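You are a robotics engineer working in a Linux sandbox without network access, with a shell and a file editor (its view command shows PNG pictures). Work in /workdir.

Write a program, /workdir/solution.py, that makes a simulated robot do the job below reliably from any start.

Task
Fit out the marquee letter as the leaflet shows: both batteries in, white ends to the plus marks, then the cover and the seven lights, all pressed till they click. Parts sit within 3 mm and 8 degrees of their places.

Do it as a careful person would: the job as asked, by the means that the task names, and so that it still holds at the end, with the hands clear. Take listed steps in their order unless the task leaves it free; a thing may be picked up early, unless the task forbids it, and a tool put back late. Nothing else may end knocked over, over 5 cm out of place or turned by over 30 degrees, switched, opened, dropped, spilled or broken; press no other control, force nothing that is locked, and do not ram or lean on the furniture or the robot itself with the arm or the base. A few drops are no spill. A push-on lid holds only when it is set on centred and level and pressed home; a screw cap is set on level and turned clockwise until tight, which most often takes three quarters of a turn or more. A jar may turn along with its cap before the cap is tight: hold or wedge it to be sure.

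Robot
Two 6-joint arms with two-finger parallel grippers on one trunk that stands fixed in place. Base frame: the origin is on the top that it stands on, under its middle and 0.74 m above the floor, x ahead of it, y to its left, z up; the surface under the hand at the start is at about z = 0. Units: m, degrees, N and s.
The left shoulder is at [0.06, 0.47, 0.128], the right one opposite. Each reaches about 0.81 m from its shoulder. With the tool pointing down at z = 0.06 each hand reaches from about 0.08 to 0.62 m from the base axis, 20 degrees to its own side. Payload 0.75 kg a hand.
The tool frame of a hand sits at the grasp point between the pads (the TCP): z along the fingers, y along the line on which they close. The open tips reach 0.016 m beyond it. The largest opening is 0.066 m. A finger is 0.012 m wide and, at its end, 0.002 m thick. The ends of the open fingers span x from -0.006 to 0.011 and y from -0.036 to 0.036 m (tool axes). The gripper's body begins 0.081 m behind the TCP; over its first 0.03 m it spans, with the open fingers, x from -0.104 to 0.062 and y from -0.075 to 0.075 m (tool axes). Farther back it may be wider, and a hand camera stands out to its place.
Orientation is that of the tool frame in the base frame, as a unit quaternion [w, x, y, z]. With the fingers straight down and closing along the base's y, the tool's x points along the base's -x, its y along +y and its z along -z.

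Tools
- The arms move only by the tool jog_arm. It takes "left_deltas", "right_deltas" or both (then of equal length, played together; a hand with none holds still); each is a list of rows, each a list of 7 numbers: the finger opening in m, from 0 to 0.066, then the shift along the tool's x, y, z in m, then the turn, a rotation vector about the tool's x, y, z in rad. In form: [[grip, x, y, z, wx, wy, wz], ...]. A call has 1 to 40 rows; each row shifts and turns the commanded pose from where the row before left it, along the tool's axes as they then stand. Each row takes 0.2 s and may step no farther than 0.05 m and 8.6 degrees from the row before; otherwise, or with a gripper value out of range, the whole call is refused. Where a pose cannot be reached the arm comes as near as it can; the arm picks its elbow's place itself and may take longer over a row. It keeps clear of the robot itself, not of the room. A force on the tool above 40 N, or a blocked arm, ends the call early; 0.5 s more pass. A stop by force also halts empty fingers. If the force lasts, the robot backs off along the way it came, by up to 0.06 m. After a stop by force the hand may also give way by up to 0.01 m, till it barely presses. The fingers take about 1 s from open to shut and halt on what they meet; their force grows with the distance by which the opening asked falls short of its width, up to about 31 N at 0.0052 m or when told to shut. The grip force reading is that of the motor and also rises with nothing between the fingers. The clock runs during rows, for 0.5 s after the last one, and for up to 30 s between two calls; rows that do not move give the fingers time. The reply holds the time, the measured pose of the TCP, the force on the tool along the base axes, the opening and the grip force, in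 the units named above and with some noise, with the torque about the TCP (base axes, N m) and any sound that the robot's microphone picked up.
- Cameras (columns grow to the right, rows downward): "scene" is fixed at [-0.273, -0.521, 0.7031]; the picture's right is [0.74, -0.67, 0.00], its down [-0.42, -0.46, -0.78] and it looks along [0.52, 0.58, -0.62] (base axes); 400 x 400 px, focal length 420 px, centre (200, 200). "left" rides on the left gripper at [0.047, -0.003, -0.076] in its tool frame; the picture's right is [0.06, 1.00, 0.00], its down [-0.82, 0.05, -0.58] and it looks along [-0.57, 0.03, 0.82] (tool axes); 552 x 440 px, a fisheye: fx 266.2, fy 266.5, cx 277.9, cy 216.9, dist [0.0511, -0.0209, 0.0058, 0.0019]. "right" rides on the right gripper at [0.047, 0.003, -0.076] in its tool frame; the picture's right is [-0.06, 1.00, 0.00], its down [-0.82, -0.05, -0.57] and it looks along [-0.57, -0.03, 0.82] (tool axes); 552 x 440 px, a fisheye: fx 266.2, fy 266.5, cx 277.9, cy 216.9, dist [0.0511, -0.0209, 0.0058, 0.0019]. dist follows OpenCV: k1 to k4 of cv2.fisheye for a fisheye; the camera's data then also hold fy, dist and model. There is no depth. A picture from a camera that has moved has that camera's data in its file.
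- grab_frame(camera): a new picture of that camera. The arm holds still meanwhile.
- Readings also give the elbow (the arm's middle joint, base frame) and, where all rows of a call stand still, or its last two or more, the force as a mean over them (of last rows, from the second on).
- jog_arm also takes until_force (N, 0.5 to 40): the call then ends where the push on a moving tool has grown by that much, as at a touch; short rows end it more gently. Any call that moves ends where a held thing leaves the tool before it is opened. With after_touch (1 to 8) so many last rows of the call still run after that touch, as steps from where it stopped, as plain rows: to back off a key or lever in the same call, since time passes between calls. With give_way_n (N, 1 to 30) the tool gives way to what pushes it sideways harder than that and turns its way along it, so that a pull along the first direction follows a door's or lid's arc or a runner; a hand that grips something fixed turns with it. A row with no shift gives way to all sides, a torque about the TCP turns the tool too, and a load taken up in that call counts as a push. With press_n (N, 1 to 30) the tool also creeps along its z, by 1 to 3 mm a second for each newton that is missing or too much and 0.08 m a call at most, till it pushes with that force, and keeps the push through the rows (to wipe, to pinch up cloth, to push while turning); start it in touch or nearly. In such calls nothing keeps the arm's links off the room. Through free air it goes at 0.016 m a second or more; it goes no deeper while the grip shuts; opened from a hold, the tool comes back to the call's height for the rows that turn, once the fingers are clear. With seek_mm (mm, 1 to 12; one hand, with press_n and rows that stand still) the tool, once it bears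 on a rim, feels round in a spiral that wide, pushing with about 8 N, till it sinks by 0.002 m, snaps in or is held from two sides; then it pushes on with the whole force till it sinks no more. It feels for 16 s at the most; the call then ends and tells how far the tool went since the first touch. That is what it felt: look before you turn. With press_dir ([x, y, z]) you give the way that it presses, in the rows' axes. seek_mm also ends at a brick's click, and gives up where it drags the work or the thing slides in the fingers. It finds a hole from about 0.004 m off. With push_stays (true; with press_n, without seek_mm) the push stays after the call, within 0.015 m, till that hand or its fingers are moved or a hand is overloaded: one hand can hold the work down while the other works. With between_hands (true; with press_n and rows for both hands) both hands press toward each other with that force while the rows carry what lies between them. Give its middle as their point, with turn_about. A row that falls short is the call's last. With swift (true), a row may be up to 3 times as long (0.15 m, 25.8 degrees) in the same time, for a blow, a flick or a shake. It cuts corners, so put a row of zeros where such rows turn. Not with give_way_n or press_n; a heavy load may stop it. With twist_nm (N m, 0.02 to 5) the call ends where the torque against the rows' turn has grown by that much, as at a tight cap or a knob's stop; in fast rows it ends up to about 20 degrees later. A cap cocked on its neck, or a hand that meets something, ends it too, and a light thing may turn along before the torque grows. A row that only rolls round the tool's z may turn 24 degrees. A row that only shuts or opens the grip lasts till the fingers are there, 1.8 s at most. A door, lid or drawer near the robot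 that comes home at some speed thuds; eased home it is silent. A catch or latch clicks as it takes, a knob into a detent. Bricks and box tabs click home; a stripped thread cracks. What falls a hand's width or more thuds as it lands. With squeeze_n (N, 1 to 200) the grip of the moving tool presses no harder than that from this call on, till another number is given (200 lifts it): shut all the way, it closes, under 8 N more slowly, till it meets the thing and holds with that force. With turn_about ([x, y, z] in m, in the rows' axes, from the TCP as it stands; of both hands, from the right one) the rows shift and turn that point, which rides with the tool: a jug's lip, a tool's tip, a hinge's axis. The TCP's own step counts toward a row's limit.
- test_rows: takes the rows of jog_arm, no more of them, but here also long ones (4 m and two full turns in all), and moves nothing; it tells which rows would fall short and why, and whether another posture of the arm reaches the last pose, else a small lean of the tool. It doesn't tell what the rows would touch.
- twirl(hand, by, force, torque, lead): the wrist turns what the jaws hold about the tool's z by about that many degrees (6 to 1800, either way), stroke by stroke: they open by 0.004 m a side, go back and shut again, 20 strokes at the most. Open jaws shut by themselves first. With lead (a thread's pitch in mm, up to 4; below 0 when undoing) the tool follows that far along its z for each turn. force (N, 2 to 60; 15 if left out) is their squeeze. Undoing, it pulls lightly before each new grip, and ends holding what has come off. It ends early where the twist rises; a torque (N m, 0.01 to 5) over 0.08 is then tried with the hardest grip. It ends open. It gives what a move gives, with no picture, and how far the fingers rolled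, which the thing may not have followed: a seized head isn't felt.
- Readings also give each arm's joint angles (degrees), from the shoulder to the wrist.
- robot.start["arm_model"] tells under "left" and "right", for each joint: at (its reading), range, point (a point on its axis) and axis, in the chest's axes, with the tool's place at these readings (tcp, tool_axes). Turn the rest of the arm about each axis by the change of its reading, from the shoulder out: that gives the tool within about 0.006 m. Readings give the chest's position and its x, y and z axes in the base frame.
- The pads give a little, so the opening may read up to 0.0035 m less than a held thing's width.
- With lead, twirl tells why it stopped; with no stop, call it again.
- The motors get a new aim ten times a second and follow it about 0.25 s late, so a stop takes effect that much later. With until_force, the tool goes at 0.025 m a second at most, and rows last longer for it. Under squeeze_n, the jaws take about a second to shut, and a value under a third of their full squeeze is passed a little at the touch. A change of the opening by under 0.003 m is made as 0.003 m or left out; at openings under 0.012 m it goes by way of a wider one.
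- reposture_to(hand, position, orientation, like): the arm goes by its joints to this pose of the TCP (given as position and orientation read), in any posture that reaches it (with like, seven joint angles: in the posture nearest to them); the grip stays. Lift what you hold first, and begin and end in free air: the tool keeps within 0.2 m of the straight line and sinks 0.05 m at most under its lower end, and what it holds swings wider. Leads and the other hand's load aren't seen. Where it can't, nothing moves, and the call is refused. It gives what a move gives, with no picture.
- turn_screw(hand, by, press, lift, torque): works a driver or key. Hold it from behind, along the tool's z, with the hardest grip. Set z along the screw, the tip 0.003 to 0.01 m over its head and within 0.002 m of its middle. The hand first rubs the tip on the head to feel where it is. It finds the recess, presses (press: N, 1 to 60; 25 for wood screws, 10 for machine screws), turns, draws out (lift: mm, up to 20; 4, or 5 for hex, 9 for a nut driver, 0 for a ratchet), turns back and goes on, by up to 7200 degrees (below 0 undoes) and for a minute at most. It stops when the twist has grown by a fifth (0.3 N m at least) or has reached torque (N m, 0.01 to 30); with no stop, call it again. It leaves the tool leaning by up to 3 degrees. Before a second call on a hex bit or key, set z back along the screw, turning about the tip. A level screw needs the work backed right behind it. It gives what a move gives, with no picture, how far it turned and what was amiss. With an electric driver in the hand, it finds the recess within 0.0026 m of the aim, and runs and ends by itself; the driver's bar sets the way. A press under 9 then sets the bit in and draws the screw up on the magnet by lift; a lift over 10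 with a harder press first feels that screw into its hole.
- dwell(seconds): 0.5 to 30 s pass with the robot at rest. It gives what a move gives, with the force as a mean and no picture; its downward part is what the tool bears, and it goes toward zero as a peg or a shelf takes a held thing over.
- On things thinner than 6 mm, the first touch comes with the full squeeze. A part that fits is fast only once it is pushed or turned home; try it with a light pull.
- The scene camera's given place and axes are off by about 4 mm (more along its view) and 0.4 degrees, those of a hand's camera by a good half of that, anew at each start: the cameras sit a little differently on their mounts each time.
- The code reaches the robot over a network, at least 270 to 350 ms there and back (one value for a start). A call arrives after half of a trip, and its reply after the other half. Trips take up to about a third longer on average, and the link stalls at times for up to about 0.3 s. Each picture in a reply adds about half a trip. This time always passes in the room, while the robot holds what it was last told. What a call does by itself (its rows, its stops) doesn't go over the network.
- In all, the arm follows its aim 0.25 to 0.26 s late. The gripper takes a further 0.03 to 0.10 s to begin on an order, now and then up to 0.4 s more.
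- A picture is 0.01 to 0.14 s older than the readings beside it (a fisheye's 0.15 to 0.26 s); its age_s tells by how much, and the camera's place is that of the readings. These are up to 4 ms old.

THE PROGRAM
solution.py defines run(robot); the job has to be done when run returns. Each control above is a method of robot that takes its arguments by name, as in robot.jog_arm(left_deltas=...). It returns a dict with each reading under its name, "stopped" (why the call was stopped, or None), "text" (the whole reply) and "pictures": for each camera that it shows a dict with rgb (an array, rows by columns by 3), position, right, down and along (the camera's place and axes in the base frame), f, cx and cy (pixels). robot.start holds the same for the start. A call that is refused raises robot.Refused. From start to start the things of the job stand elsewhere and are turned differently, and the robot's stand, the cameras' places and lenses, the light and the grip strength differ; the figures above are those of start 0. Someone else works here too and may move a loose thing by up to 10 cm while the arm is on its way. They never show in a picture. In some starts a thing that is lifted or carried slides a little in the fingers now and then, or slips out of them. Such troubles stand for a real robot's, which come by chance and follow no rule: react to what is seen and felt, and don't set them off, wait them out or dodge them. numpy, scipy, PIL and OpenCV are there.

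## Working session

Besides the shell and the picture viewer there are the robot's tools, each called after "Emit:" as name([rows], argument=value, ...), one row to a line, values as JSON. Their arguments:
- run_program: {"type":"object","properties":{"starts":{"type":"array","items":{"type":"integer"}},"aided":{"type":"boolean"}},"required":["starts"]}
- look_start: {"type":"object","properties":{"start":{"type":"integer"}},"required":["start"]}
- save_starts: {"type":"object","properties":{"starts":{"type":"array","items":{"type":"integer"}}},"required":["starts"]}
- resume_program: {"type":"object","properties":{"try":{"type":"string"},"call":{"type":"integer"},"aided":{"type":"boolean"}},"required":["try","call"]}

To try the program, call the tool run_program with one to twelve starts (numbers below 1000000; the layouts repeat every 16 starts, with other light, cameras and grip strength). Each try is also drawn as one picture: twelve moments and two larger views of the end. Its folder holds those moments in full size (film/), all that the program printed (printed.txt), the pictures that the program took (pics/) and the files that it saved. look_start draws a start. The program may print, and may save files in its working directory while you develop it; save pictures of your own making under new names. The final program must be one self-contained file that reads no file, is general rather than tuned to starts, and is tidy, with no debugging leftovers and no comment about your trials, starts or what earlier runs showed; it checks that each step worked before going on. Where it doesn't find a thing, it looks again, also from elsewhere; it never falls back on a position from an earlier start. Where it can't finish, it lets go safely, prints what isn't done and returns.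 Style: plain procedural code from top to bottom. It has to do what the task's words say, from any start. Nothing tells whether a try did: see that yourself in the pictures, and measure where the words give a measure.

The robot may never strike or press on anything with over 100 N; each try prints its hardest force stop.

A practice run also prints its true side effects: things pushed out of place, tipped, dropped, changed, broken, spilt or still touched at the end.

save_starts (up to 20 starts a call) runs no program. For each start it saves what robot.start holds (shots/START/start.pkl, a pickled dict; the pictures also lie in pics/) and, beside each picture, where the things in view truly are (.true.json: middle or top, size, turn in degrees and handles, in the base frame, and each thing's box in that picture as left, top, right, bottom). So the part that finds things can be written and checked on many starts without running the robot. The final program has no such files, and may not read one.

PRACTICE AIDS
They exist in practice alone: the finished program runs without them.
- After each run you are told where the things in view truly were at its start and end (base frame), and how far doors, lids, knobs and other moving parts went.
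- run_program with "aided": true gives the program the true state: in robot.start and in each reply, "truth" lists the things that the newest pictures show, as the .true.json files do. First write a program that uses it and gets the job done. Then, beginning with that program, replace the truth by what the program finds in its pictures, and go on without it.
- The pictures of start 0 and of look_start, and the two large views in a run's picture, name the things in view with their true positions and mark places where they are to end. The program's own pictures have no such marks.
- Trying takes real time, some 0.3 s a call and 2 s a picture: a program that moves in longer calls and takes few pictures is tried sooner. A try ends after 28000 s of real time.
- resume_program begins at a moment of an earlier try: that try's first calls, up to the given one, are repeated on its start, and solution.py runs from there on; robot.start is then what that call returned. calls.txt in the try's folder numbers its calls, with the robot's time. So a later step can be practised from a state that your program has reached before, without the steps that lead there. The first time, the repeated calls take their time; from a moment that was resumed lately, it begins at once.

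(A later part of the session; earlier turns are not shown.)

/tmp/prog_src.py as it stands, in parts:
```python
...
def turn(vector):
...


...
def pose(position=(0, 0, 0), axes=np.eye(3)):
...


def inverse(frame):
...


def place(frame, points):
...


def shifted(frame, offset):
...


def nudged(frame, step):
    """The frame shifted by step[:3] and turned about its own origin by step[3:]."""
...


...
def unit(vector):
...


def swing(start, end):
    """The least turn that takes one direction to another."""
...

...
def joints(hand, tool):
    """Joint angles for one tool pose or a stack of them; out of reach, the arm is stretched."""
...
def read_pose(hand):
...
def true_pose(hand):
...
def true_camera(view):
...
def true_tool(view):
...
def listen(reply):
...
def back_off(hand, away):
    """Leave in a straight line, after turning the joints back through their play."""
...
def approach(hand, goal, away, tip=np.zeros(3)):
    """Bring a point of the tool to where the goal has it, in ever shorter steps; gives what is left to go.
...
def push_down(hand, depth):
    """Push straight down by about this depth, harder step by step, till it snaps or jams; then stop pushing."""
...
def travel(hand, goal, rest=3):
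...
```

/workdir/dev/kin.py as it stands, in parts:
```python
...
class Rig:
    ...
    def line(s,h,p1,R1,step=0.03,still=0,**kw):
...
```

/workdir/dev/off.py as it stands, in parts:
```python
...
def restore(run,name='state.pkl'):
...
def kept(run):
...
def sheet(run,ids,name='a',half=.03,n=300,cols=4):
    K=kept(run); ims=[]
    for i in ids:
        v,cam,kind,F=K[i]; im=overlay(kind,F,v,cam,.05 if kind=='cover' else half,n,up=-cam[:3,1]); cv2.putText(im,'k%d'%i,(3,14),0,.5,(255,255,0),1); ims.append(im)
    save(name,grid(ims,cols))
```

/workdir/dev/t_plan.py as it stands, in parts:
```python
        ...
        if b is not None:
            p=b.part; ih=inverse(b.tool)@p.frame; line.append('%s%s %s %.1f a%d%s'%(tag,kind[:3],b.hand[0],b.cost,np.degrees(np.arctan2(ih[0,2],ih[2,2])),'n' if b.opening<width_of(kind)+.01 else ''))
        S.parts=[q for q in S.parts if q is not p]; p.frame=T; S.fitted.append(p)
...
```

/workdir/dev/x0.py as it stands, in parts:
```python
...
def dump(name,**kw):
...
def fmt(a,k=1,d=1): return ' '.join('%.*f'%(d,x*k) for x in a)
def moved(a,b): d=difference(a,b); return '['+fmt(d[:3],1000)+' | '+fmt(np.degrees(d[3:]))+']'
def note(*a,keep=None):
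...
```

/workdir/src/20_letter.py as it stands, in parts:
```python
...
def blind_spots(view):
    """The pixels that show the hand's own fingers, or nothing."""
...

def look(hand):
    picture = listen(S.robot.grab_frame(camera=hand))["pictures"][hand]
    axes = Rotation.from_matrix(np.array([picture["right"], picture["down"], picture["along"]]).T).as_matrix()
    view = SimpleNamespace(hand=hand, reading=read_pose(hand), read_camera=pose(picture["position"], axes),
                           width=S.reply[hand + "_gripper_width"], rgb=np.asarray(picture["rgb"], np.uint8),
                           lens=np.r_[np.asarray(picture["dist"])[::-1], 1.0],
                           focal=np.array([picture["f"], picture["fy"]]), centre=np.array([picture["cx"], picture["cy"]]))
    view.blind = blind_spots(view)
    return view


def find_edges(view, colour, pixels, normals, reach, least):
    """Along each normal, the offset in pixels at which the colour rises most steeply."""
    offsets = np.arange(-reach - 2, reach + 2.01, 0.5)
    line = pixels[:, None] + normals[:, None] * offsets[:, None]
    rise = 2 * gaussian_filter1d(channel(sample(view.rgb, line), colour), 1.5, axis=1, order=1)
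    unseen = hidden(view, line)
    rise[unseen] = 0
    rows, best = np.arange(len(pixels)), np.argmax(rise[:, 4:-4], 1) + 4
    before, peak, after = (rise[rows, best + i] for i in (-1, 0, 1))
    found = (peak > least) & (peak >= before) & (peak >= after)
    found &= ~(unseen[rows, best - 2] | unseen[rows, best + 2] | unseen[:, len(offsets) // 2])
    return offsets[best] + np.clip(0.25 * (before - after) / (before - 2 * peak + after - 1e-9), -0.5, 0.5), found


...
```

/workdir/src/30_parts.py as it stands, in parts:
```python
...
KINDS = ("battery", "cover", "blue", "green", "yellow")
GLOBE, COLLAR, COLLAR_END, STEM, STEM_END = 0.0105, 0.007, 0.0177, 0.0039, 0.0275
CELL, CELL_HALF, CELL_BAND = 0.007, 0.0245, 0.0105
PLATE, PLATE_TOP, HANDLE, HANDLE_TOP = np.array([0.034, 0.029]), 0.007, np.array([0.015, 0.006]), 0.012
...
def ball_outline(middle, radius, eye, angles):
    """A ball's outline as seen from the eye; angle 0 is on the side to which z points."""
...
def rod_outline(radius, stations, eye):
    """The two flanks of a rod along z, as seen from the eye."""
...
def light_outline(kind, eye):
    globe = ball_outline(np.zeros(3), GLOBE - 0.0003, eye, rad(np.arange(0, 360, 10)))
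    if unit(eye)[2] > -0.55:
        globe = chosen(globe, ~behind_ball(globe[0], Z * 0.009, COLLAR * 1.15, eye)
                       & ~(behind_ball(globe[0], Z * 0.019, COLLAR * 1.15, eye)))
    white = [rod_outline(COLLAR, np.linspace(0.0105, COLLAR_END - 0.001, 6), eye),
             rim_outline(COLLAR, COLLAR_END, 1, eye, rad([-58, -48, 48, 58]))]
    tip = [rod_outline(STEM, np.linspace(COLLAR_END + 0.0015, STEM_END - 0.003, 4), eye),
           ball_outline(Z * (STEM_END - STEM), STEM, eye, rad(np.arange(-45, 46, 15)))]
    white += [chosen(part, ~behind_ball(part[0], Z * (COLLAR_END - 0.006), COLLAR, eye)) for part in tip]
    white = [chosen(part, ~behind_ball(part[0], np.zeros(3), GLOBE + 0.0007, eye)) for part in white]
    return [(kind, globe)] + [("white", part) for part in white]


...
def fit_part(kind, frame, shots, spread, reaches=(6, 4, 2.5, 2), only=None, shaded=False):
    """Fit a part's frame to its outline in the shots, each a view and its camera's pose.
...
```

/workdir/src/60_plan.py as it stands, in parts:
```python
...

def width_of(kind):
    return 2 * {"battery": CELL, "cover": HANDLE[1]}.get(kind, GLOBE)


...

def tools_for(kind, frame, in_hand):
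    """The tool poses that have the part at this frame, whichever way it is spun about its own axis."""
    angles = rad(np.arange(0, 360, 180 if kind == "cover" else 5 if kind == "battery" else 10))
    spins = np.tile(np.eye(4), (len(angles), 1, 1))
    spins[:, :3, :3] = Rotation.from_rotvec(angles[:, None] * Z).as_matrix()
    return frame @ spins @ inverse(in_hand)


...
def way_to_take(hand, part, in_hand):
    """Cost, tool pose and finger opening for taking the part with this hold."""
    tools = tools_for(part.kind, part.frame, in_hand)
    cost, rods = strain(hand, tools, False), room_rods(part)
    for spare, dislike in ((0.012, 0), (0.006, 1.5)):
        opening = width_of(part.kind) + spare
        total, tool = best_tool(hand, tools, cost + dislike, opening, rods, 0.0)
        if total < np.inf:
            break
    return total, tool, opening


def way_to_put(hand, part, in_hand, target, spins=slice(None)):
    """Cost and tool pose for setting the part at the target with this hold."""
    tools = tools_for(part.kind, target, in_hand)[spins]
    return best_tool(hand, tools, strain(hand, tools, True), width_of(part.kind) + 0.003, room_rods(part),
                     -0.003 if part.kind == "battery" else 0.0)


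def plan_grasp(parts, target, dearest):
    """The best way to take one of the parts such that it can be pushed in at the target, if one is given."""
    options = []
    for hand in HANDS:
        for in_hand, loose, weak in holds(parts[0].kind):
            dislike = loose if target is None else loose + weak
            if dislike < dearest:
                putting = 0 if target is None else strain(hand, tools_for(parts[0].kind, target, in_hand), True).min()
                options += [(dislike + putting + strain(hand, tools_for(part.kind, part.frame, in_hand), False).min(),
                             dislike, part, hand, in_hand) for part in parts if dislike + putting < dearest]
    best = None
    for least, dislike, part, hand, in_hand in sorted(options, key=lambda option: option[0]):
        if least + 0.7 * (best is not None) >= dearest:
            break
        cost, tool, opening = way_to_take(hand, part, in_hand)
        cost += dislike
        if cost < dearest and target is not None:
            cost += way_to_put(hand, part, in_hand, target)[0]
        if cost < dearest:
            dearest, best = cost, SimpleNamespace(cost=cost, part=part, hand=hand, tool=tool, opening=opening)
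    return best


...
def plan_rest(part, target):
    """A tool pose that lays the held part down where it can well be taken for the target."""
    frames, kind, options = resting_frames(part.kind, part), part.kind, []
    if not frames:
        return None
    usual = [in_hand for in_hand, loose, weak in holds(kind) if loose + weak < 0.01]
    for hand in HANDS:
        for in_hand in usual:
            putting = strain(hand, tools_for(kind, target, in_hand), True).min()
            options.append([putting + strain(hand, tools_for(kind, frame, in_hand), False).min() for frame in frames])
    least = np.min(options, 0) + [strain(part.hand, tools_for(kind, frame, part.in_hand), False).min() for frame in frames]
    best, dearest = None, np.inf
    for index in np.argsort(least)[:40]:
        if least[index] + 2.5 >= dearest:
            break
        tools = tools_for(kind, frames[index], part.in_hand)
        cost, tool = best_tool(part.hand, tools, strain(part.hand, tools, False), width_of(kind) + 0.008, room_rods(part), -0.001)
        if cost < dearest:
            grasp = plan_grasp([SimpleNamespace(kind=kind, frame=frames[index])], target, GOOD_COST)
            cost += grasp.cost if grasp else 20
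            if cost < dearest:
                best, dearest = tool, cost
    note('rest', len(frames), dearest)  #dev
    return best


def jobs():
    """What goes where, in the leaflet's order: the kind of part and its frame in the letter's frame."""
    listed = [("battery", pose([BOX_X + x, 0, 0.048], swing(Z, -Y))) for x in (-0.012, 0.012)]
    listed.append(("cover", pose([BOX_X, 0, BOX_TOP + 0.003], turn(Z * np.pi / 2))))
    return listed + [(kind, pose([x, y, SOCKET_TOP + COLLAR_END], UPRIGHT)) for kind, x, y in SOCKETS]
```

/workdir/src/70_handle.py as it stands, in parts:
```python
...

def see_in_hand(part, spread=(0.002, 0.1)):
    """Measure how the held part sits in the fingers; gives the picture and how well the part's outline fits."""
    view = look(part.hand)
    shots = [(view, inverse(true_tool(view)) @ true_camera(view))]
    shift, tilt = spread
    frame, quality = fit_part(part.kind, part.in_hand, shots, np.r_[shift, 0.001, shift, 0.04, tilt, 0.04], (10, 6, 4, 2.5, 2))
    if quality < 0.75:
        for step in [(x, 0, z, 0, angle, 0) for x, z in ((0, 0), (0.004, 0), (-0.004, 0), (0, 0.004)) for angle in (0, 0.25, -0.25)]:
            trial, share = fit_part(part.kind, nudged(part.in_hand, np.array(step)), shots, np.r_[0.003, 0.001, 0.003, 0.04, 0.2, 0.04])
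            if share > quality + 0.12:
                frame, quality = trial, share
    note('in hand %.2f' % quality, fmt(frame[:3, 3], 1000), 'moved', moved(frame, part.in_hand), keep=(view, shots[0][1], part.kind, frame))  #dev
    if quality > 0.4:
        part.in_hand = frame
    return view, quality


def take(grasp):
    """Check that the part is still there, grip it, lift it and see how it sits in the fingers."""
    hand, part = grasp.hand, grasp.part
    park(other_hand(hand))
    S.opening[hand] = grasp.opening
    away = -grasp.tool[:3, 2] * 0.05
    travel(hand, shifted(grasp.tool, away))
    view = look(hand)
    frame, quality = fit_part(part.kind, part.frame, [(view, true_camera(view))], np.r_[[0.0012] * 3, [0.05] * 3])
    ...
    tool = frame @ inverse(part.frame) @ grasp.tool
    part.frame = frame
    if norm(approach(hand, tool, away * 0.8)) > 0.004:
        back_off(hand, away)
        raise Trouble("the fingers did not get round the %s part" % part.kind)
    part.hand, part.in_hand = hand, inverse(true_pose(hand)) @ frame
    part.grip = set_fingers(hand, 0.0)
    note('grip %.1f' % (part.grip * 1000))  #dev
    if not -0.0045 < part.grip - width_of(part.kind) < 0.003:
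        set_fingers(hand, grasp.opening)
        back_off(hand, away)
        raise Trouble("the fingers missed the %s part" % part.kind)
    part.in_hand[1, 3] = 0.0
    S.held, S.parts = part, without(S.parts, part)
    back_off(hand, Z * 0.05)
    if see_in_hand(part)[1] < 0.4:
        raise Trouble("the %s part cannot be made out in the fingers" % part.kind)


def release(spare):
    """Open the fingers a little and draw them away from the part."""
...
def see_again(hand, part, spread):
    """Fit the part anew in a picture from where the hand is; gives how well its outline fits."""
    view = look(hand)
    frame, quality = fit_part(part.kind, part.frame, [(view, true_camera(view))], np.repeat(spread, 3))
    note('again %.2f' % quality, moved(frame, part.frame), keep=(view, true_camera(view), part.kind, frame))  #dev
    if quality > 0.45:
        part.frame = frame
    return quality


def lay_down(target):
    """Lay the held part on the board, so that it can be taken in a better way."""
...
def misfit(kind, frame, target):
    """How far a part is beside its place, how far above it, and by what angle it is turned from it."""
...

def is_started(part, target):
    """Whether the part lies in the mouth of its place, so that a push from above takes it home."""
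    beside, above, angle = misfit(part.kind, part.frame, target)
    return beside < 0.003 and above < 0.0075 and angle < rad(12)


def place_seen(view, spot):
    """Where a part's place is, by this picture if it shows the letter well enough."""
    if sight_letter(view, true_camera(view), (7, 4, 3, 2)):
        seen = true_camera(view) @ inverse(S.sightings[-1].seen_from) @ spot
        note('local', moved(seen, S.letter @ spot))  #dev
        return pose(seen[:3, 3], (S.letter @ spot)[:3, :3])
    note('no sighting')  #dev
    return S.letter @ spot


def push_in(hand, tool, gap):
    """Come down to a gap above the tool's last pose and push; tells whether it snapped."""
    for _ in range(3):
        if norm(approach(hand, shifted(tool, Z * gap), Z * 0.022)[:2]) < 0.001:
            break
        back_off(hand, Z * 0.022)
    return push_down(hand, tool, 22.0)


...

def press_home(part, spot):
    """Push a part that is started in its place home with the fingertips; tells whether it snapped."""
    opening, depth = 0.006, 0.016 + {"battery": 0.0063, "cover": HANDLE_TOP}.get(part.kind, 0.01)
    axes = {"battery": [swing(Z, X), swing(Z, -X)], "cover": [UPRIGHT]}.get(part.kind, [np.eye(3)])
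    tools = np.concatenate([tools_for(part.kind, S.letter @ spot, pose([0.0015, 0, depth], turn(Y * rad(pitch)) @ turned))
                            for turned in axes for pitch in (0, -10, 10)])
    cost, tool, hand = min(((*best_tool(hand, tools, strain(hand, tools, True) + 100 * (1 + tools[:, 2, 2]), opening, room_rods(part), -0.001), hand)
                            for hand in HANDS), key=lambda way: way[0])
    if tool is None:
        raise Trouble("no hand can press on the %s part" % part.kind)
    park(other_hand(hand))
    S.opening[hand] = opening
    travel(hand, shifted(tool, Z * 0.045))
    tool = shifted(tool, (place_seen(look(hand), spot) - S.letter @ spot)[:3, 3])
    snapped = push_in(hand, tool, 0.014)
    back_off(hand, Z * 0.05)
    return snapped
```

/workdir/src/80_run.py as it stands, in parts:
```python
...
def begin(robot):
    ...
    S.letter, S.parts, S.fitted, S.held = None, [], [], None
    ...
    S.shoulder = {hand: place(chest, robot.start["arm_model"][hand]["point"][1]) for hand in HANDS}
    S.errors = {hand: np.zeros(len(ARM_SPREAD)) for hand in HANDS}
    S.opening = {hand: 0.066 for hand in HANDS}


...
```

View /workdir/v/a.png

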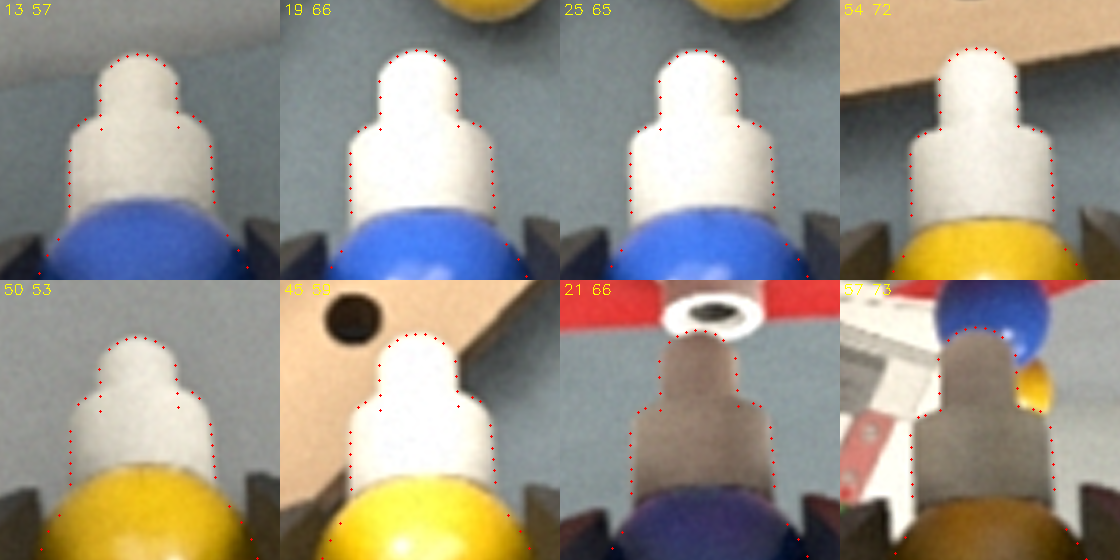

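```bash
cd /workdir; python3 - <<'EOF'
def sub(p,a,b,n=1):
    s=open(p).read(); assert a in s,(p,a); open(p,'w').write(s.replace(a,b) if n==0 else s.replace(a,b,n))
def cut(p,a,b,new):
    s=open(p).read(); i=s.index(a); j=s.index(b,i) if b else len(s); open(p,'w').write(s[:i]+new+s[j:])
open('dev/ed.py','w').write('''def sub(p,a,b,n=1):
    p='/workdir/src/'+p if '/' not in p else p
    s=open(p).read(); assert a in s,(p,a); open(p,'w').write(s.replace(a,b) if n==0 else s.replace(a,b,n))
def cut(p,a,b,new):
    p='/workdir/src/'+p if '/' not in p else p
    s=open(p).read(); i=s.index(a); j=s.index(b,i) if b else len(s); open(p,'w').write(s[:i]+new+s[j:])
''')
cut('src/20_letter.py','def look(hand):','def find_edges','''def read_camera(picture):
    axes = Rotation.from_matrix(np.array([picture["right"], picture["down"], picture["along"]]).T).as_matrix()
    return pose(picture["position"], axes)


def look(hand):
    picture = listen(S.robot.grab_frame(camera=hand))["pictures"][hand]
    view = SimpleNamespace(hand=hand, reading=read_camera(picture) @ inverse(S.mount[hand]), read_camera=read_camera(picture),
                           width=S.reply[hand + "_gripper_width"], rgb=np.asarray(picture["rgb"], np.uint8),
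                           lens=np.r_[np.asarray(picture["dist"])[::-1], 1.0],
                           focal=np.array([picture["f"], picture["fy"]]), centre=np.array([picture["cx"], picture["cy"]]))
    view.blind = blind_spots(view)
    return view


''')
sub('src/80_run.py','''    S.errors =''','''    S.mount = {hand: inverse(read_pose(hand)) @ read_camera(robot.start["pictures"][hand]) for hand in HANDS}
    S.errors =''')
sub('src/30_parts.py','''    tip = [rod_outline(STEM, np.linspace(COLLAR_END + 0.0015, STEM_END - 0.003, 4), eye),
           ball_outline(Z * (STEM_END - STEM), STEM, eye, rad(np.arange(-45, 46, 15)))]''','''    points, inward, tangents = ball_outline(Z * (STEM_END - STEM_ROUNDING), STEM_ROUNDING, eye, rad(np.arange(-45, 46, 15)))
    tip = [rod_outline(STEM, np.linspace(COLLAR_END + 0.0015, STEM_END - 0.003, 4), eye),
           (points - unit(inward * [1, 1, 0]) * (STEM - STEM_ROUNDING), inward, tangents)]''')
sub('src/30_parts.py','GLOBE, COLLAR, COLLAR_END, STEM, STEM_END = 0.0105, 0.007, 0.0177, 0.0039, 0.0275','GLOBE, COLLAR, COLLAR_END, STEM, STEM_END, STEM_ROUNDING = 0.0105, 0.007, 0.0177, 0.0039, 0.0275, 0.0039')

P='src/60_plan.py'
cut(P,'def width_of','def tools_for','''def width_of(kind, in_hand):
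    if kind == "cover":
        return 2 * HANDLE[1]
    if abs(in_hand[1, 2]) > 0.8:
        return 2 * CELL_HALF if kind == "battery" else GLOBE + STEM_END
    return 2 * (CELL if kind == "battery" else GLOBE)


def holds(kind):
    """Ways to hold a part: its frame in the tool's frame, and how badly each suits carrying and pushing."""
    if kind == "cover":
        return [(pose([0.0015, 0, 0.012], turn(Y * rad(180 + pitch))) @ pose(-Z * 0.007), 0.0, abs(pitch) / 15)
                for pitch in (0, -10, 10, -20, 20, -35, 35)]
    if kind == "battery":
        across = [(pose([0.0015, 0, 0.0125], turn(Y * rad(end + pitch))) @ pose(Z * shift), abs(shift) * 50, abs(pitch) / 10 + abs(shift) * 100)
                  for end in (90, -90) for pitch in (0, -10, 10, -20, 20, -35, 35) for shift in (0, -0.008, 0.008, -0.016, 0.016)]
        return across + [(pose([x, 0, 0.011], swing(Z, side * Y)), 4, 9) for side in (-1, 1) for x in (0.0015, -0.002, 0.005)]
    across = [(pose([0.0015, 0, depth], turn(Y * rad(pitch)) @ turn(X * rad(skew))), abs(skew) / 10 + (depth - 0.01) * 300,
               max(0, abs(pitch - 42) - 4) / 15 * (pitch > 0) + (3 + abs(pitch) / 30) * (pitch <= 0) + 9 * (abs(pitch) > 65 or abs(skew) > 12))
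              for pitch in (42, 35, 49, 28, 56, 63, 77, 92, 107, 20, 10, 0, -20, -35, -45, -55, -65, -77, -92, -107)
              for skew in (0, -12, 12, -25, 25) for depth in (0.01, 0.0125)]
    return across + [(pose([x, side * 0.0085, 0.008], turn(X * side * rad(80))), 5, 9) for side in (-1, 1) for x in (0.0015, -0.002, 0.005)]


''')
sub(P,'opening = width_of(part.kind) + spare','opening = width_of(part.kind, in_hand) + spare')
sub(P,'width_of(part.kind) + 0.003','width_of(part.kind, in_hand) + 0.003')
sub(P,'width_of(kind) + 0.008','width_of(kind, part.in_hand) + 0.008')
sub(P,'hand=hand, tool=tool, opening=opening)','hand=hand, in_hand=in_hand, tool=tool, opening=opening)')
sub(P,'SOCKET_TOP + COLLAR_END], UPRIGHT','SOCKET_TOP + COLLAR_END + 0.0007], UPRIGHT')

P='src/70_handle.py'
cut(P,'def see_in_hand','def take','''def see_in_hand(part):
    """Measure how the held part sits in the fingers; gives the picture and how well the part's outline fits."""
    view = look(part.hand)
    shots = [(view, inverse(true_tool(view)) @ true_camera(view))]
    frame, quality = fit_part(part.kind, part.in_hand, shots, np.r_[0.0007, 0.001, 0.0007, 0.04, 0.02, 0.04], shaded=True)
    loose = fit_part(part.kind, part.in_hand, shots, np.r_[0.003, 0.001, 0.003, 0.04, 0.2, 0.04], shaded=True)  #dev
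    note('in hand %.2f' % quality, moved(frame, part.in_hand), 'loose %.2f' % loose[1], moved(loose[0], part.in_hand), keep=(view, shots[0][1], part.kind, frame, part.in_hand, S.robot.truth, S.letter))  #dev
    if quality < 0.75:
        for step in [(x, 0, z, 0, angle, 0) for x, z in ((0, 0), (0.004, 0), (-0.004, 0), (0, 0.004)) for angle in (0, 0.25, -0.25)]:
            trial, share = fit_part(part.kind, nudged(part.in_hand, np.array(step)), shots, np.r_[0.003, 0.001, 0.003, 0.04, 0.2, 0.04], shaded=True)
            if share > quality + 0.15:
                frame, quality = trial, share
                note('SLID %.2f' % quality, moved(frame, part.in_hand))  #dev
    if quality > 0.4:
        part.in_hand = frame
    return view, quality


''')
sub(P,'part.grip - width_of(part.kind)','part.grip - width_of(part.kind, grasp.in_hand)')
sub(P,'part.in_hand[1, 3] = 0.0','part.in_hand[1, 3] = grasp.in_hand[1, 3]')
sub(P,'width_of(part.kind) + spare','width_of(part.kind, part.in_hand) + spare')
cut(P,'def is_started','def place_seen','''def is_started(part, target):
    """Whether the part lies in the mouth of its place, so that a push from above takes it home."""
    beside, above, angle = misfit(part.kind, part.frame, target)
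    if part.kind == "cover":
        return beside < 0.0025 and above < 0.003 and angle < rad(3.5)
    return beside < 0.003 and above < 0.007 and angle < rad(12)


''')
cut(P,'def push_in','def press_home','''def push_in(hand, kind, tool, target):
    """Bring the part's lowest point to just above its place and push; tells whether it snapped."""
    gap = {"battery": 0.0075, "cover": 0.009}.get(kind, 0.011)
    tip = place(inverse(tool) @ target, Z * STEM_END * (kind not in ("battery", "cover")))
    left = approach(hand, shifted(tool, Z * gap), Z * 0.024, tip)
    return push_down(hand, gap - left[2])


def set_in(spot):
    """Set the held part in its place and push it till it snaps; if it only gets started, leave it there.

    What the camera judges least well is the distance, so further tries go a little nearer and farther.
    """
    part, hand = S.held, S.held.hand
    for farther in (0.0, 0.0, 0.002, -0.002):
        tool = way_to_put(hand, part, part.in_hand, S.letter @ spot)[1]
        if tool is None:
            break
        # From a little to the side, the cover hides the box, which is as dark as itself.
        travel(hand, shifted(tool, Z * 0.037 + tool[:3, 0] * 0.018 * (part.kind == "cover")))
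        view, quality = see_in_hand(part)
        target = place_seen(view, spot)
        nearby = np.einsum("nij,ij->n", tools_for(part.kind, target, part.in_hand)[:, :3, :3], tool[:3, :3]) > 2.95
        tool = way_to_put(hand, part, part.in_hand, target, nearby)[1]
        note('put', None if tool is None else fmt(np.degrees(joints(hand, tool)), 1, 0) + ' z ' + fmt(tool[:3, 2], 1, 2))  #dev
        if tool is None or quality < 0.4:
            continue
        offset = unit((tool[:3, :3] @ -CAMERA) * [1, 1, 0]) * farther
        snapped = push_in(hand, part.kind, shifted(tool, offset), shifted(target, offset))
        if not snapped:
            see_in_hand(part)
        part.frame = true_pose(hand) @ part.in_hand
        if snapped or is_started(part, target):
            release(0.003)
            return snapped
        back_off(hand, Z * 0.03)
    lay_down(S.letter @ spot)
    return False


''')
cut(P,'    tool = shifted(tool, (place_seen',None,'''    target = place_seen(look(hand), spot)
    snapped = push_in(hand, part.kind, shifted(tool, (target - S.letter @ spot)[:3, 3]), target)
    back_off(hand, Z * 0.05)
    part.hand = hand
    return snapped
''')
sub(P,"frame, quality = fit_part(part.kind, part.frame, [(view, true_camera(view))], np.repeat(spread, 3))","frame, quality = fit_part(part.kind, part.frame, [(view, true_camera(view))], np.repeat(spread, 3), shaded=True)")
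sub('dev/off.py','v,cam,kind,F=K[i]','v,cam,kind,F=K[i][:4]')
EOF
cat > dev/x8.py <<'EOF'
_run=run
def run(robot):
    try: _run(robot)
    finally: dump('state.pkl')
EOF
dev/use.sh x0.py x8.py; sed -i 's/width_of(kind)+.01/width_of(kind,b.in_hand)+.01/' dev/t_plan.py; python3 dev/t_plan.py 011_start18
```

```text
18 27s bat l 2.1 a90|bat l 2.3 a-90|cov l 0.3 a180|blu r 2.5 a55|gre r 4.0 a35|RE(r 0.4 0s)gre r 1.1 a35|yel r 0.4 a35|yel r 1.4 a35|RE(r 2.5 0s)yel r 1.0 a35|RE(r 10.4 0s)yel l 0.7 a34
```

Emit:
run_program(starts=[32,34,35,36,39,44], aided=true)

```text
start 32: the program ran to its end; ended at 1207 s after 680 calls; force stops 0; side effects: none; picture: runs/019_start32/film.png
truly, at the start (base frame, m): purple battery middle [0.223, 0.185, 0.022], turned -90.0 degrees; purple battery middle [0.247, 0.244, 0.018], turned 170.0 degrees; battery cover middle [0.332, 0.213, 0.021], turned 61.0 degrees; yellow globe light middle [0.169, -0.155, 0.02], turned 167.0 degrees; yellow globe light middle [0.345, -0.12, 0.02], turned 72.0 degrees; yellow globe light middle [0.14, -0.206, 0.009], turned 127.0 degrees; yellow globe light middle [0.138, -0.28, 0.009], turned -144.0 degrees; green globe light middle [0.321, -0.223, 0.02], turned -3.0 degrees; green globe light middle [0.344, -0.291, 0.02], turned -33.0 degrees; blue globe light middle [0.279, -0.167, 0.032], turned -90.0 degrees; red marquee letter middle [0.292, 0.0, 0.034], turned -90.0 degrees; marquee work board middle [0.293, 0.0, 0.012], turned -90.0 degrees; marquee leaflet middle [0.555, 0.008, 0.133], turned -89.0 degrees
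truly, at the end (base frame, m): battery cover middle [0.211, 0.0, 0.06], turned 90.0 degrees; yellow globe light middle [0.267, 0.053, 0.055], turned -101.0 degrees; yellow globe light middle [0.386, -0.052, 0.055], turned -118.0 degrees; yellow globe light middle [0.267, -0.052, 0.056], turned -103.0 degrees; yellow globe light middle [0.387, 0.053, 0.055], turned 164.0 degrees; green globe light middle [0.327, -0.053, 0.055], turned -144.0 degrees; green globe light middle [0.327, 0.053, 0.056], turned -103.0 degrees; blue globe light middle [0.327, 0.0, 0.056], turned 179.0 degrees

start 34: the program crashed; ended at 715 s after 324 calls; force stops 0; side effects: none; picture: runs/019_start34/film.png
truly, at the start (base frame, m): purple battery middle [0.188, 0.187, 0.007], turned -100.0 degrees; purple battery middle [0.337, 0.087, 0.018], turned 68.0 degrees; battery cover middle [0.412, 0.108, 0.021], turned 31.0 degrees; yellow globe light middle [0.244, -0.151, 0.02], turned -86.0 degrees; yellow globe light middle [0.329, -0.251, 0.032], turned -90.0 degrees; yellow globe light middle [0.254, -0.253, 0.02], turned 142.0 degrees; yellow globe light middle [0.177, -0.298, 0.009], turned -141.0 degrees; green globe light middle [0.201, -0.178, 0.015], turned 164.0 degrees; green globe light middle [0.231, -0.227, 0.02], turned 7.0 degrees; blue globe light middle [0.366, -0.209, 0.02], turned 149.0 degrees; red marquee letter middle [0.342, -0.05, 0.034], turned -90.0 degrees; marquee work board middle [0.343, -0.05, 0.012], turned -90.0 degrees; marquee leaflet middle [0.617, -0.023, 0.133], turned -94.0 degrees
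truly, at the end (base frame, m): purple battery middle [0.272, -0.049, 0.049], turned -91.0 degrees; purple battery middle [0.248, -0.049, 0.048], turned -90.0 degrees; battery cover middle [0.412, 0.108, 0.021], turned 31.0 degrees; yellow globe light middle [0.244, -0.151, 0.02], turned -86.0 degrees; yellow globe light middle [0.329, -0.251, 0.032], turned -90.0 degrees; yellow globe light middle [0.254, -0.253, 0.02], turned 142.0 degrees; yellow globe light middle [0.177, -0.298, 0.009], turned -141.0 degrees; green globe light middle [0.201, -0.178, 0.015], turned 164.0 degrees; green globe light middle [0.231, -0.227, 0.02], turned 7.0 degrees; blue globe light middle [0.366, -0.209, 0.02], turned 149.0 degrees; red marquee letter middle [0.342, -0.049, 0.034], turned -90.0 degrees; marquee work board middle [0.343, -0.05, 0.012], turned -90.0 degrees
Traceback (most recent call last):
  File "solution.py", line 6, in run
    ns['run'](harness.Logger(robot))
    ~~~~~~~~~^^^^^^^^^^^^^^^^^^^^^^^
  File "/workdir/runs/019_start34/prog_src.py", line 1480, in run
    try: _run(robot)
         ~~~~^^^^^^^
  File "/workdir/runs/019_start34/prog_src.py", line 1454, in run
    work()
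    ~~~~^^
  File "/workdir/runs/019_start34/prog_src.py", line 1445, in work
    fit(kind, spot)
    ~~~^^^^^^^^^^^^
  File "/workdir/runs/019_start34/prog_src.py", line 1440, in fit
    raise Trouble("the %s part would not go in" % kind)
prog.Trouble: the cover part would not go in

start 35: the program ran to its end; ended at 979 s after 504 calls; force stops 0; side effects: none; picture: runs/019_start35/film.png
truly, at the start (base frame, m): purple battery middle [0.16, 0.246, 0.018], turned -112.0 degrees; purple battery middle [0.215, 0.218, 0.018], turned -157.0 degrees; battery cover middle [0.36, 0.192, 0.021], turned 158.0 degrees; yellow globe light middle [0.205, -0.187, 0.02], turned -139.0 degrees; yellow globe light middle [0.344, -0.223, 0.02], turned -107.0 degrees; yellow globe light middle [0.201, -0.227, 0.02], turned -17.0 degrees; yellow globe light middle [0.132, -0.256, 0.009], turned -168.0 degrees; green globe light middle [0.277, -0.287, 0.02], turned -66.0 degrees; green globe light middle [0.279, -0.235, 0.032], turned -90.0 degrees; blue globe light middle [0.278, -0.122, 0.02], turned 34.0 degrees; red marquee letter middle [0.292, 0.0, 0.034], turned -90.0 degrees; marquee work board middle [0.293, 0.0, 0.012], turned -90.0 degrees; marquee leaflet middle [0.556, 0.073, 0.133], turned -89.0 degrees
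truly, at the end (base frame, m): battery cover middle [0.211, 0.0, 0.06], turned 90.0 degrees; yellow globe light middle [0.266, -0.053, 0.056], turned -73.0 degrees; yellow globe light middle [0.388, -0.053, 0.056], turned -92.0 degrees; yellow globe light middle [0.387, 0.053, 0.055], turned -114.0 degrees; yellow globe light middle [0.267, 0.052, 0.056], turned -151.0 degrees; green globe light middle [0.327, -0.054, 0.056], turned -161.0 degrees; green globe light middle [0.327, 0.053, 0.056], turned 10.0 degrees; blue globe light middle [0.327, 0.0, 0.055], turned -75.0 degrees

start 36: the program ran to its end; ended at 1019 s after 538 calls; force stops 0; side effects: none; picture: runs/019_start36/film.png
truly, at the start (base frame, m): purple battery middle [0.152, 0.274, 0.018], turned -166.0 degrees; purple battery middle [0.212, 0.281, 0.018], turned -80.0 degrees; battery cover middle [0.324, 0.207, 0.021], turned -16.0 degrees; yellow globe light middle [0.174, -0.074, 0.02], turned -101.0 degrees; yellow globe light middle [0.349, -0.089, 0.02], turned -91.0 degrees; yellow globe light middle [0.185, -0.168, 0.032], turned -90.0 degrees; yellow globe light middle [0.167, -0.277, 0.009], turned -68.0 degrees; green globe light middle [0.263, -0.188, 0.021], turned -160.0 degrees; green globe light middle [0.305, -0.261, 0.012], turned -53.0 degrees; blue globe light middle [0.308, -0.137, 0.02], turned -35.0 degrees; marquee leaflet middle [0.513, 0.049, 0.133], turned -92.0 degrees; red marquee letter middle [0.242, 0.05, 0.034], turned -90.0 degrees; marquee work board middle [0.243, 0.05, 0.012], turned -90.0 degrees
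truly, at the end (base frame, m): battery cover middle [0.161, 0.051, 0.06], turned -90.0 degrees; yellow globe light middle [0.218, -0.001, 0.056], turned -114.0 degrees; yellow globe light middle [0.337, -0.002, 0.055], turned -134.0 degrees; yellow globe light middle [0.337, 0.104, 0.055], turned -18.0 degrees; yellow globe light middle [0.217, 0.103, 0.056], turned -144.0 degrees; green globe light middle [0.276, 0.104, 0.056], turned -81.0 degrees; green globe light middle [0.277, -0.003, 0.056], turned 177.0 degrees; blue globe light middle [0.277, 0.051, 0.055], turned -114.0 degrees

start 39: the program ran to its end; ended at 1299 s after 687 calls; force stops 0; side effects: none; picture: runs/019_start39/film.png
truly, at the start (base frame, m): purple battery middle [0.11, 0.18, 0.018], turned -124.0 degrees; purple battery middle [0.224, 0.171, 0.018], turned 3.0 degrees; battery cover middle [0.317, 0.142, 0.021], turned -78.0 degrees; yellow globe light middle [0.113, -0.192, 0.02], turned -123.0 degrees; yellow globe light middle [0.299, -0.275, 0.02], turned -94.0 degrees; yellow globe light middle [0.136, -0.272, 0.02], turned -156.0 degrees; yellow globe light middle [0.197, -0.396, 0.009], turned -74.0 degrees; green globe light middle [0.278, -0.322, 0.02], turned 3.0 degrees; green globe light middle [0.184, -0.172, 0.02], turned 24.0 degrees; blue globe light middle [0.32, -0.169, 0.02], turned 84.0 degrees; red marquee letter middle [0.242, -0.05, 0.034], turned -90.0 degrees; marquee work board middle [0.243, -0.05, 0.012], turned -90.0 degrees
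truly, at the end (base frame, m): battery cover middle [0.16, -0.051, 0.06], turned -90.0 degrees; yellow globe light middle [0.217, 0.003, 0.056], turned -94.0 degrees; yellow globe light middle [0.337, -0.103, 0.055], turned -85.0 degrees; yellow globe light middle [0.337, 0.003, 0.055], turned -104.0 degrees; yellow globe light middle [0.217, -0.104, 0.055], turned 96.0 degrees; green globe light middle [0.276, 0.002, 0.056], turned -105.0 degrees; green globe light middle [0.276, -0.103, 0.056], turned 143.0 degrees; blue globe light middle [0.276, -0.051, 0.056], turned -152.0 degrees

start 44: the program ran to its end; ended at 1306 s after 688 calls; force stops 0; side effects: none; picture: runs/019_start44/film.png
truly, at the start (base frame, m): purple battery middle [0.139, 0.218, 0.018], turned -10.0 degrees; purple battery middle [0.088, -0.089, 0.007], turned 62.0 degrees; battery cover middle [0.331, 0.153, 0.021], turned 89.0 degrees; yellow globe light middle [0.283, -0.278, 0.02], turned -60.0 degrees; yellow globe light middle [0.314, -0.127, 0.02], turned -2.0 degrees; yellow globe light middle [0.07, -0.188, 0.009], turned 125.0 degrees; yellow globe light middle [0.11, -0.269, 0.019], turned -138.0 degrees; green globe light middle [0.227, -0.294, 0.02], turned -80.0 degrees; green globe light middle [0.186, -0.123, 0.02], turned 28.0 degrees; blue globe light middle [0.287, -0.222, 0.02], turned -58.0 degrees; marquee leaflet middle [0.523, 0.054, 0.133], turned -88.0 degrees; red marquee letter middle [0.242, 0.0, 0.034], turned -90.0 degrees; marquee work board middle [0.243, 0.0, 0.012], turned -90.0 degrees
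truly, at the end (base frame, m): battery cover middle [0.16, 0.001, 0.06], turned 89.0 degrees; yellow globe light middle [0.216, 0.054, 0.056], turned -108.0 degrees; yellow globe light middle [0.216, -0.051, 0.056], turned -151.0 degrees; yellow globe light middle [0.335, -0.053, 0.056], turned -115.0 degrees; yellow globe light middle [0.337, 0.053, 0.055], turned -109.0 degrees; green globe light middle [0.276, 0.054, 0.055], turned -85.0 degrees; green globe light middle [0.276, -0.053, 0.055], turned 115.0 degrees; blue globe light middle [0.276, 0.0, 0.055], turned -106.0 degrees
```

```bash
cd /workdir; cat > dev/sum.py <<'EOF'
import sys,glob,re
for d in sorted(glob.glob('/workdir/runs/%s*'%sys.argv[1])):
    L=open(d+'/out.txt').read().split('\n'); line=[]
    for l in L:
        if l.startswith('====='): w=l.split(); line.append(' '+w[1][:3]+w[2][0].upper()+('(re)' if 'RELAY' in l else ''))
        elif l.startswith('push'): line.append('+' if 'snap' in l else '[x %s]'%l.split(' side')[0].split()[-1])
        elif l.startswith('SLID'): line.append('~')
        elif l.startswith('survey'): line.append('{S%d}'%l.count('('))
        elif l.startswith('  !!'): line.append('{'+l[5:90]+'}')
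        elif l.startswith(('the ','no ','there ','not ','done')) and not l.startswith('no sight'): line.append('<'+l+'>')
    p=open(d+'/printed.txt').read().strip().split('\n')
    print(d.split('/')[-1],''.join(line),p[-1][:150])
EOF
python3 dev/sum.py 019
```

```text
019_start32 {S10} batL+ batL+ covL[x 2.0:29]+ bluR+ greR[x 9.1:14][x 8.8:12]~[x 8.8:12]+ greR+ yelR[x 9.3:12]+ yelR[x 9.8:13]+ yelR+ yelR[x 8.5:16][x 9.5:12][x 9.5:10]+ 
019_start34 {S9} batL+ batL+<no cover part is to be seen>{S8} covL<the cover part is not where it was seen>{S8} covL<the cover part is not where it was seen>{S8} covL<the cover part is not where it was seen>{S8} covL<the cover part is not where it was seen>{S8} covL<the cover part is not where it was seen>{S8} covL<the cover part is not where it was seen>{S8} covL<the cover part is not where it was seen>{S8} prog.Trouble: the cover part would not go in
019_start35 {S10} batL~+ batL(re)<the fingers missed the battery part>{S9} batL+ covL+ bluR(re) bluR+ greR+ greR(re) greR+ yelR+ yelR+ yelR+ yelR(re) yelR+ 
019_start36 {S10} batL+ batL+ covL+ bluR+ greR+ greR(re) greR+ yelR+ yelR~~+ yelR(re) yelR+ yelR(re) yelR[x 10.0:14]+ 
019_start39 {S10} batL+ batL+ covL[x 2.5:30]~~[x 2.6:31]~~[x 1.6:32]+ bluR+ greR{call 322 None right hand out of reach, approached as far as the arm can: row 1 (row 1}{call 323 None right hand out of reach, approached as far as the arm can: row 1 (row 1}{call 324 None right hand out of reach, approached as far as the arm can: row 1 (row 1}{call 325 None right hand out of reach, approached as far as the arm can: row 1 (row 1}{call 326 None right hand out of reach, approached as far as the arm can: row 1 (row 1}{call 327 None right hand out of reach, approached as far as the arm can: row 1 (row 1}{call 328 None right hand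 out of reach, approached as far as the arm can: row 1 (row 1}{call 329 None right hand out of reach, approached as far as the arm can: row 1 (row 1}{call 330 None right hand out of reach, approached as far as the arm can: row 1 (row 1}{call 331 None right hand out of reach, approached as far as the arm can: row 1 (row 1}<the fingers did not get round the green part>{S6} greR[x 9.3:13]+ greR(re) greL[x 9.6:12]+ yelR+ yelR+ yelR+ yelR(re)~ yelL+ 
019_start44 {S11} batL+ batR+ covL<the cover part is not where it was seen>{S8} covL+ bluR~+ greR+ greR(re)~<the green part did not stay where it was laid>{S5} greL+ yelR+ yelR+ yelR~+ yelR<the fingers did not get round the yellow part>{S1} yelR[x 8.5:17][x 8.2:15][x 8.4:11][x 8.3:13] yelR+ 
```

```bash
cd /workdir; cat > dev/t_truth.py <<'EOF'
import sys; sys.path.insert(0,'/workdir/dev')
from off import *
import glob
DATA=[]
for d in sorted(glob.glob('/workdir/runs/019*')):
    run=d.split('/')[-1]; restore(run); K=kept(run)
    L=[t for k in K if len(k)>4 for t in k[5] if 'letter' in t['name']]
    for i,k in enumerate(K):
        if len(k)>4 and k[2] in('blue','green','yellow'):
            v,cam,kind,F,G,truth,letter=k; T=true_tool(v); W=T@F; off=(np.median([t['centre'] for t in L],0)-letter[:3,3])*[1,1,0]
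            c=place(W,Z*.0085)+off; ts=[t for t in truth if kind in t['name'] and norm(np.array(t['centre'])-c)<.012]
            if ts: DATA.append(dict(run=run,i=i,view=v,cam=cam,kind=kind,F=F,G=G,T=T,t=ts[0],off=off,first=len(K[i-1])==4))
pickle.dump(DATA,open('/tmp/hand.pkl','wb')); print(len(DATA),DATA[0]['t'])
for D in DATA[:44]:
    T,t=D['T'],D['t']; f,q=fit_part(D['kind'],D['G'],[(D['view'],D['cam'])],np.r_[0.003,0.001,0.003,0.04,0.2,0.04],shaded=True)
    s=''
    for F in (D['G'],f):
        W=T@F; s+=' tilt %5.1f e %s'%(np.degrees(np.arccos(-W[2,2])),fmt(T[:3,:3].T@(place(W,Z*.0085)+D['off']-t['centre']),1000))
    print(D['run'][9:],D['i'],'first' if D['first'] else '     ','a%3.0f'%np.degrees(np.arctan2(f[0,2],f[2,2])),'true',t['tilt'],s,'q%.2f'%q)
EOF
python3 dev/t_truth.py
```

```text
110 {'name': 'blue globe light', 'centre': [0.281, -0.167, 0.087], 'size': [0.021, 0.021, 0.038], 'yaw': -91.0, 'tilt': 3, 'foot_top_z': [0.068, 0.107]}
32 14 first a 39 true 3  tilt   0.9 e -0.7 0.2 1.1 tilt   4.4 e -0.8 1.2 1.2 q0.74
32 15       a 40 true 3  tilt   0.9 e 0.4 0.0 -0.6 tilt   4.2 e 0.3 0.1 0.3 q0.76
32 18 first a 36 true 79  tilt  81.0 e 1.0 -1.2 0.9 tilt  82.2 e -1.7 -0.1 1.1 q0.78
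32 19       a 37 true 2  tilt   1.0 e 0.5 -0.6 0.8 tilt   3.0 e 0.4 -0.6 0.1 q0.71
32 20       a 39 true 2  tilt   0.2 e -0.4 0.1 0.6 tilt   3.2 e -0.7 0.1 1.0 q0.65
32 21       a 39 true 3  tilt   1.2 e -0.2 0.3 0.2 tilt   2.5 e -0.3 0.2 0.7 q0.77
32 22       a 42 true 2  tilt   0.6 e 0.1 0.3 0.1 tilt   5.1 e -0.0 0.5 0.2 q0.69
32 23       a 42 true 7  tilt   1.4 e -0.4 0.0 1.2 tilt   1.2 e -0.0 -0.1 0.8 q0.85
32 24       a 44 true 7  tilt   0.4 e 0.2 0.4 0.8 tilt   1.4 e 0.1 0.5 0.8 q0.82
32 25       a 42 true 7  tilt   1.2 e -0.0 -0.0 0.4 tilt   1.8 e 0.2 -0.1 0.2 q0.77
32 28 first a 44 true 77  tilt  78.6 e -1.0 0.4 0.4 tilt  81.3 e -1.2 1.6 2.0 q0.84
32 29       a 47 true 2  tilt   0.3 e 0.3 0.1 0.4 tilt   4.5 e 0.1 0.2 0.3 q0.74
32 32 first a 36 true 76  tilt  77.8 e 0.2 0.4 -0.8 tilt  79.0 e 0.2 1.6 1.5 q0.88
32 33       a 36 true 2  tilt   0.4 e 0.7 -0.9 0.0 tilt   1.4 e 0.6 -0.7 0.1 q0.76
32 34       a 36 true 2  tilt   0.5 e 0.8 0.3 -1.0 tilt   1.5 e 0.0 0.1 0.2 q0.69
32 35       a 36 true 3  tilt   0.8 e -0.4 0.2 -0.5 tilt   0.5 e -0.8 0.2 0.3 q0.60
32 38 first a 36 true 77  tilt  78.8 e 0.7 -1.2 0.9 tilt  80.4 e -0.4 -0.4 1.3 q0.84
32 39       a 37 true 4  tilt   1.2 e -0.4 0.2 0.6 tilt   2.0 e -0.8 0.2 0.8 q0.86
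32 40       a 39 true 3  tilt   0.5 e -0.3 0.7 0.0 tilt   3.3 e -0.8 0.7 0.8 q0.72
32 41       a 36 true 4  tilt   1.2 e -0.3 -0.0 0.5 tilt   0.8 e -0.1 0.2 0.3 q0.69
32 44 first a 45 true 78  tilt  79.3 e 1.1 -2.1 1.2 tilt  82.1 e -0.6 -0.9 2.0 q0.90
32 45       a 44 true 1  tilt   0.5 e 0.8 0.6 -0.5 tilt   2.4 e 1.0 0.6 -1.4 q0.66
32 48 first a 60 true 79  tilt  79.1 e 0.7 -1.1 -0.2 tilt  83.9 e -0.6 -0.2 0.3 q1.00
32 49       a 60 true 1  tilt   0.3 e 0.5 0.8 -0.7 tilt   4.5 e 0.3 1.0 -1.1 q0.86
32 50       a 56 true 5  tilt   1.4 e 1.6 1.0 -0.9 tilt   2.4 e 0.9 0.9 -0.5 q0.62
32 51       a 56 true 4  tilt   0.5 e 0.8 0.7 -1.2 tilt   0.5 e 0.9 0.8 -1.1 q0.84
32 52       a 59 true 4  tilt   0.8 e 1.5 0.4 -1.6 tilt   2.5 e 1.7 0.5 -2.1 q0.67
32 53       a 60 true 5  tilt   1.4 e 1.0 1.2 -1.3 tilt   2.9 e 1.1 1.3 -1.7 q0.70
32 54       a 63 true 4  tilt   0.0 e 1.7 0.6 -1.6 tilt   6.4 e 2.0 0.6 -2.2 q0.67
32 55       a 57 true 6  tilt   1.9 e 1.4 0.3 -1.8 tilt   1.0 e 1.1 0.3 -1.4 q0.74
35 14 first a  6 true 79  tilt  80.1 e 1.5 0.9 -0.0 tilt  80.9 e -0.4 0.8 -0.2 q0.78
35 17 first a 40 true 77  tilt  80.0 e 1.4 -0.3 -0.3 tilt  77.7 e -0.3 -0.0 0.0 q0.80
35 18       a 46 true 4  tilt   1.2 e 0.9 0.3 -1.4 tilt   3.9 e 0.2 0.5 0.2 q0.81
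35 21 first a 41 true 1  tilt   1.5 e -0.2 0.2 0.6 tilt   5.5 e 0.3 0.6 0.0 q0.78
35 22       a 42 true 0  tilt   0.7 e -1.0 0.3 0.5 tilt   6.0 e -0.6 0.2 0.4 q0.61
35 25 first a-78 true 78  tilt  79.0 e 1.5 -1.1 -0.5 tilt  79.7 e 0.6 -0.7 -0.1 q0.87
35 28 first a 44 true 78  tilt  79.6 e 0.8 -0.1 2.0 tilt  81.5 e -1.0 0.1 1.9 q0.93
35 29       a 47 true 2  tilt   0.5 e 0.2 0.3 2.0 tilt   4.2 e -0.0 0.4 0.9 q0.85
35 32 first a 35 true 80  tilt  82.9 e 2.0 -0.1 0.9 tilt  82.9 e -0.1 0.2 0.4 q0.88
35 33       a 37 true 3  tilt   0.7 e 0.0 0.2 -0.2 tilt   2.2 e -0.5 0.4 0.6 q0.60
35 36 first a 45 true 77  tilt  78.7 e 1.1 0.6 -1.0 tilt  81.1 e -0.2 0.9 0.0 q0.84
35 37       a 46 true 2  tilt   1.1 e 0.8 0.4 -0.7 tilt   3.0 e 0.4 0.6 -0.1 q0.64
35 40 first a 64 true 77  tilt  80.0 e 1.9 0.4 -1.3 tilt  81.1 e 1.1 0.9 0.2 q0.95
35 41       a 65 true 4  tilt   0.7 e 0.6 0.5 -1.1 tilt   3.0 e 0.5 0.6 -1.1 q0.76
```

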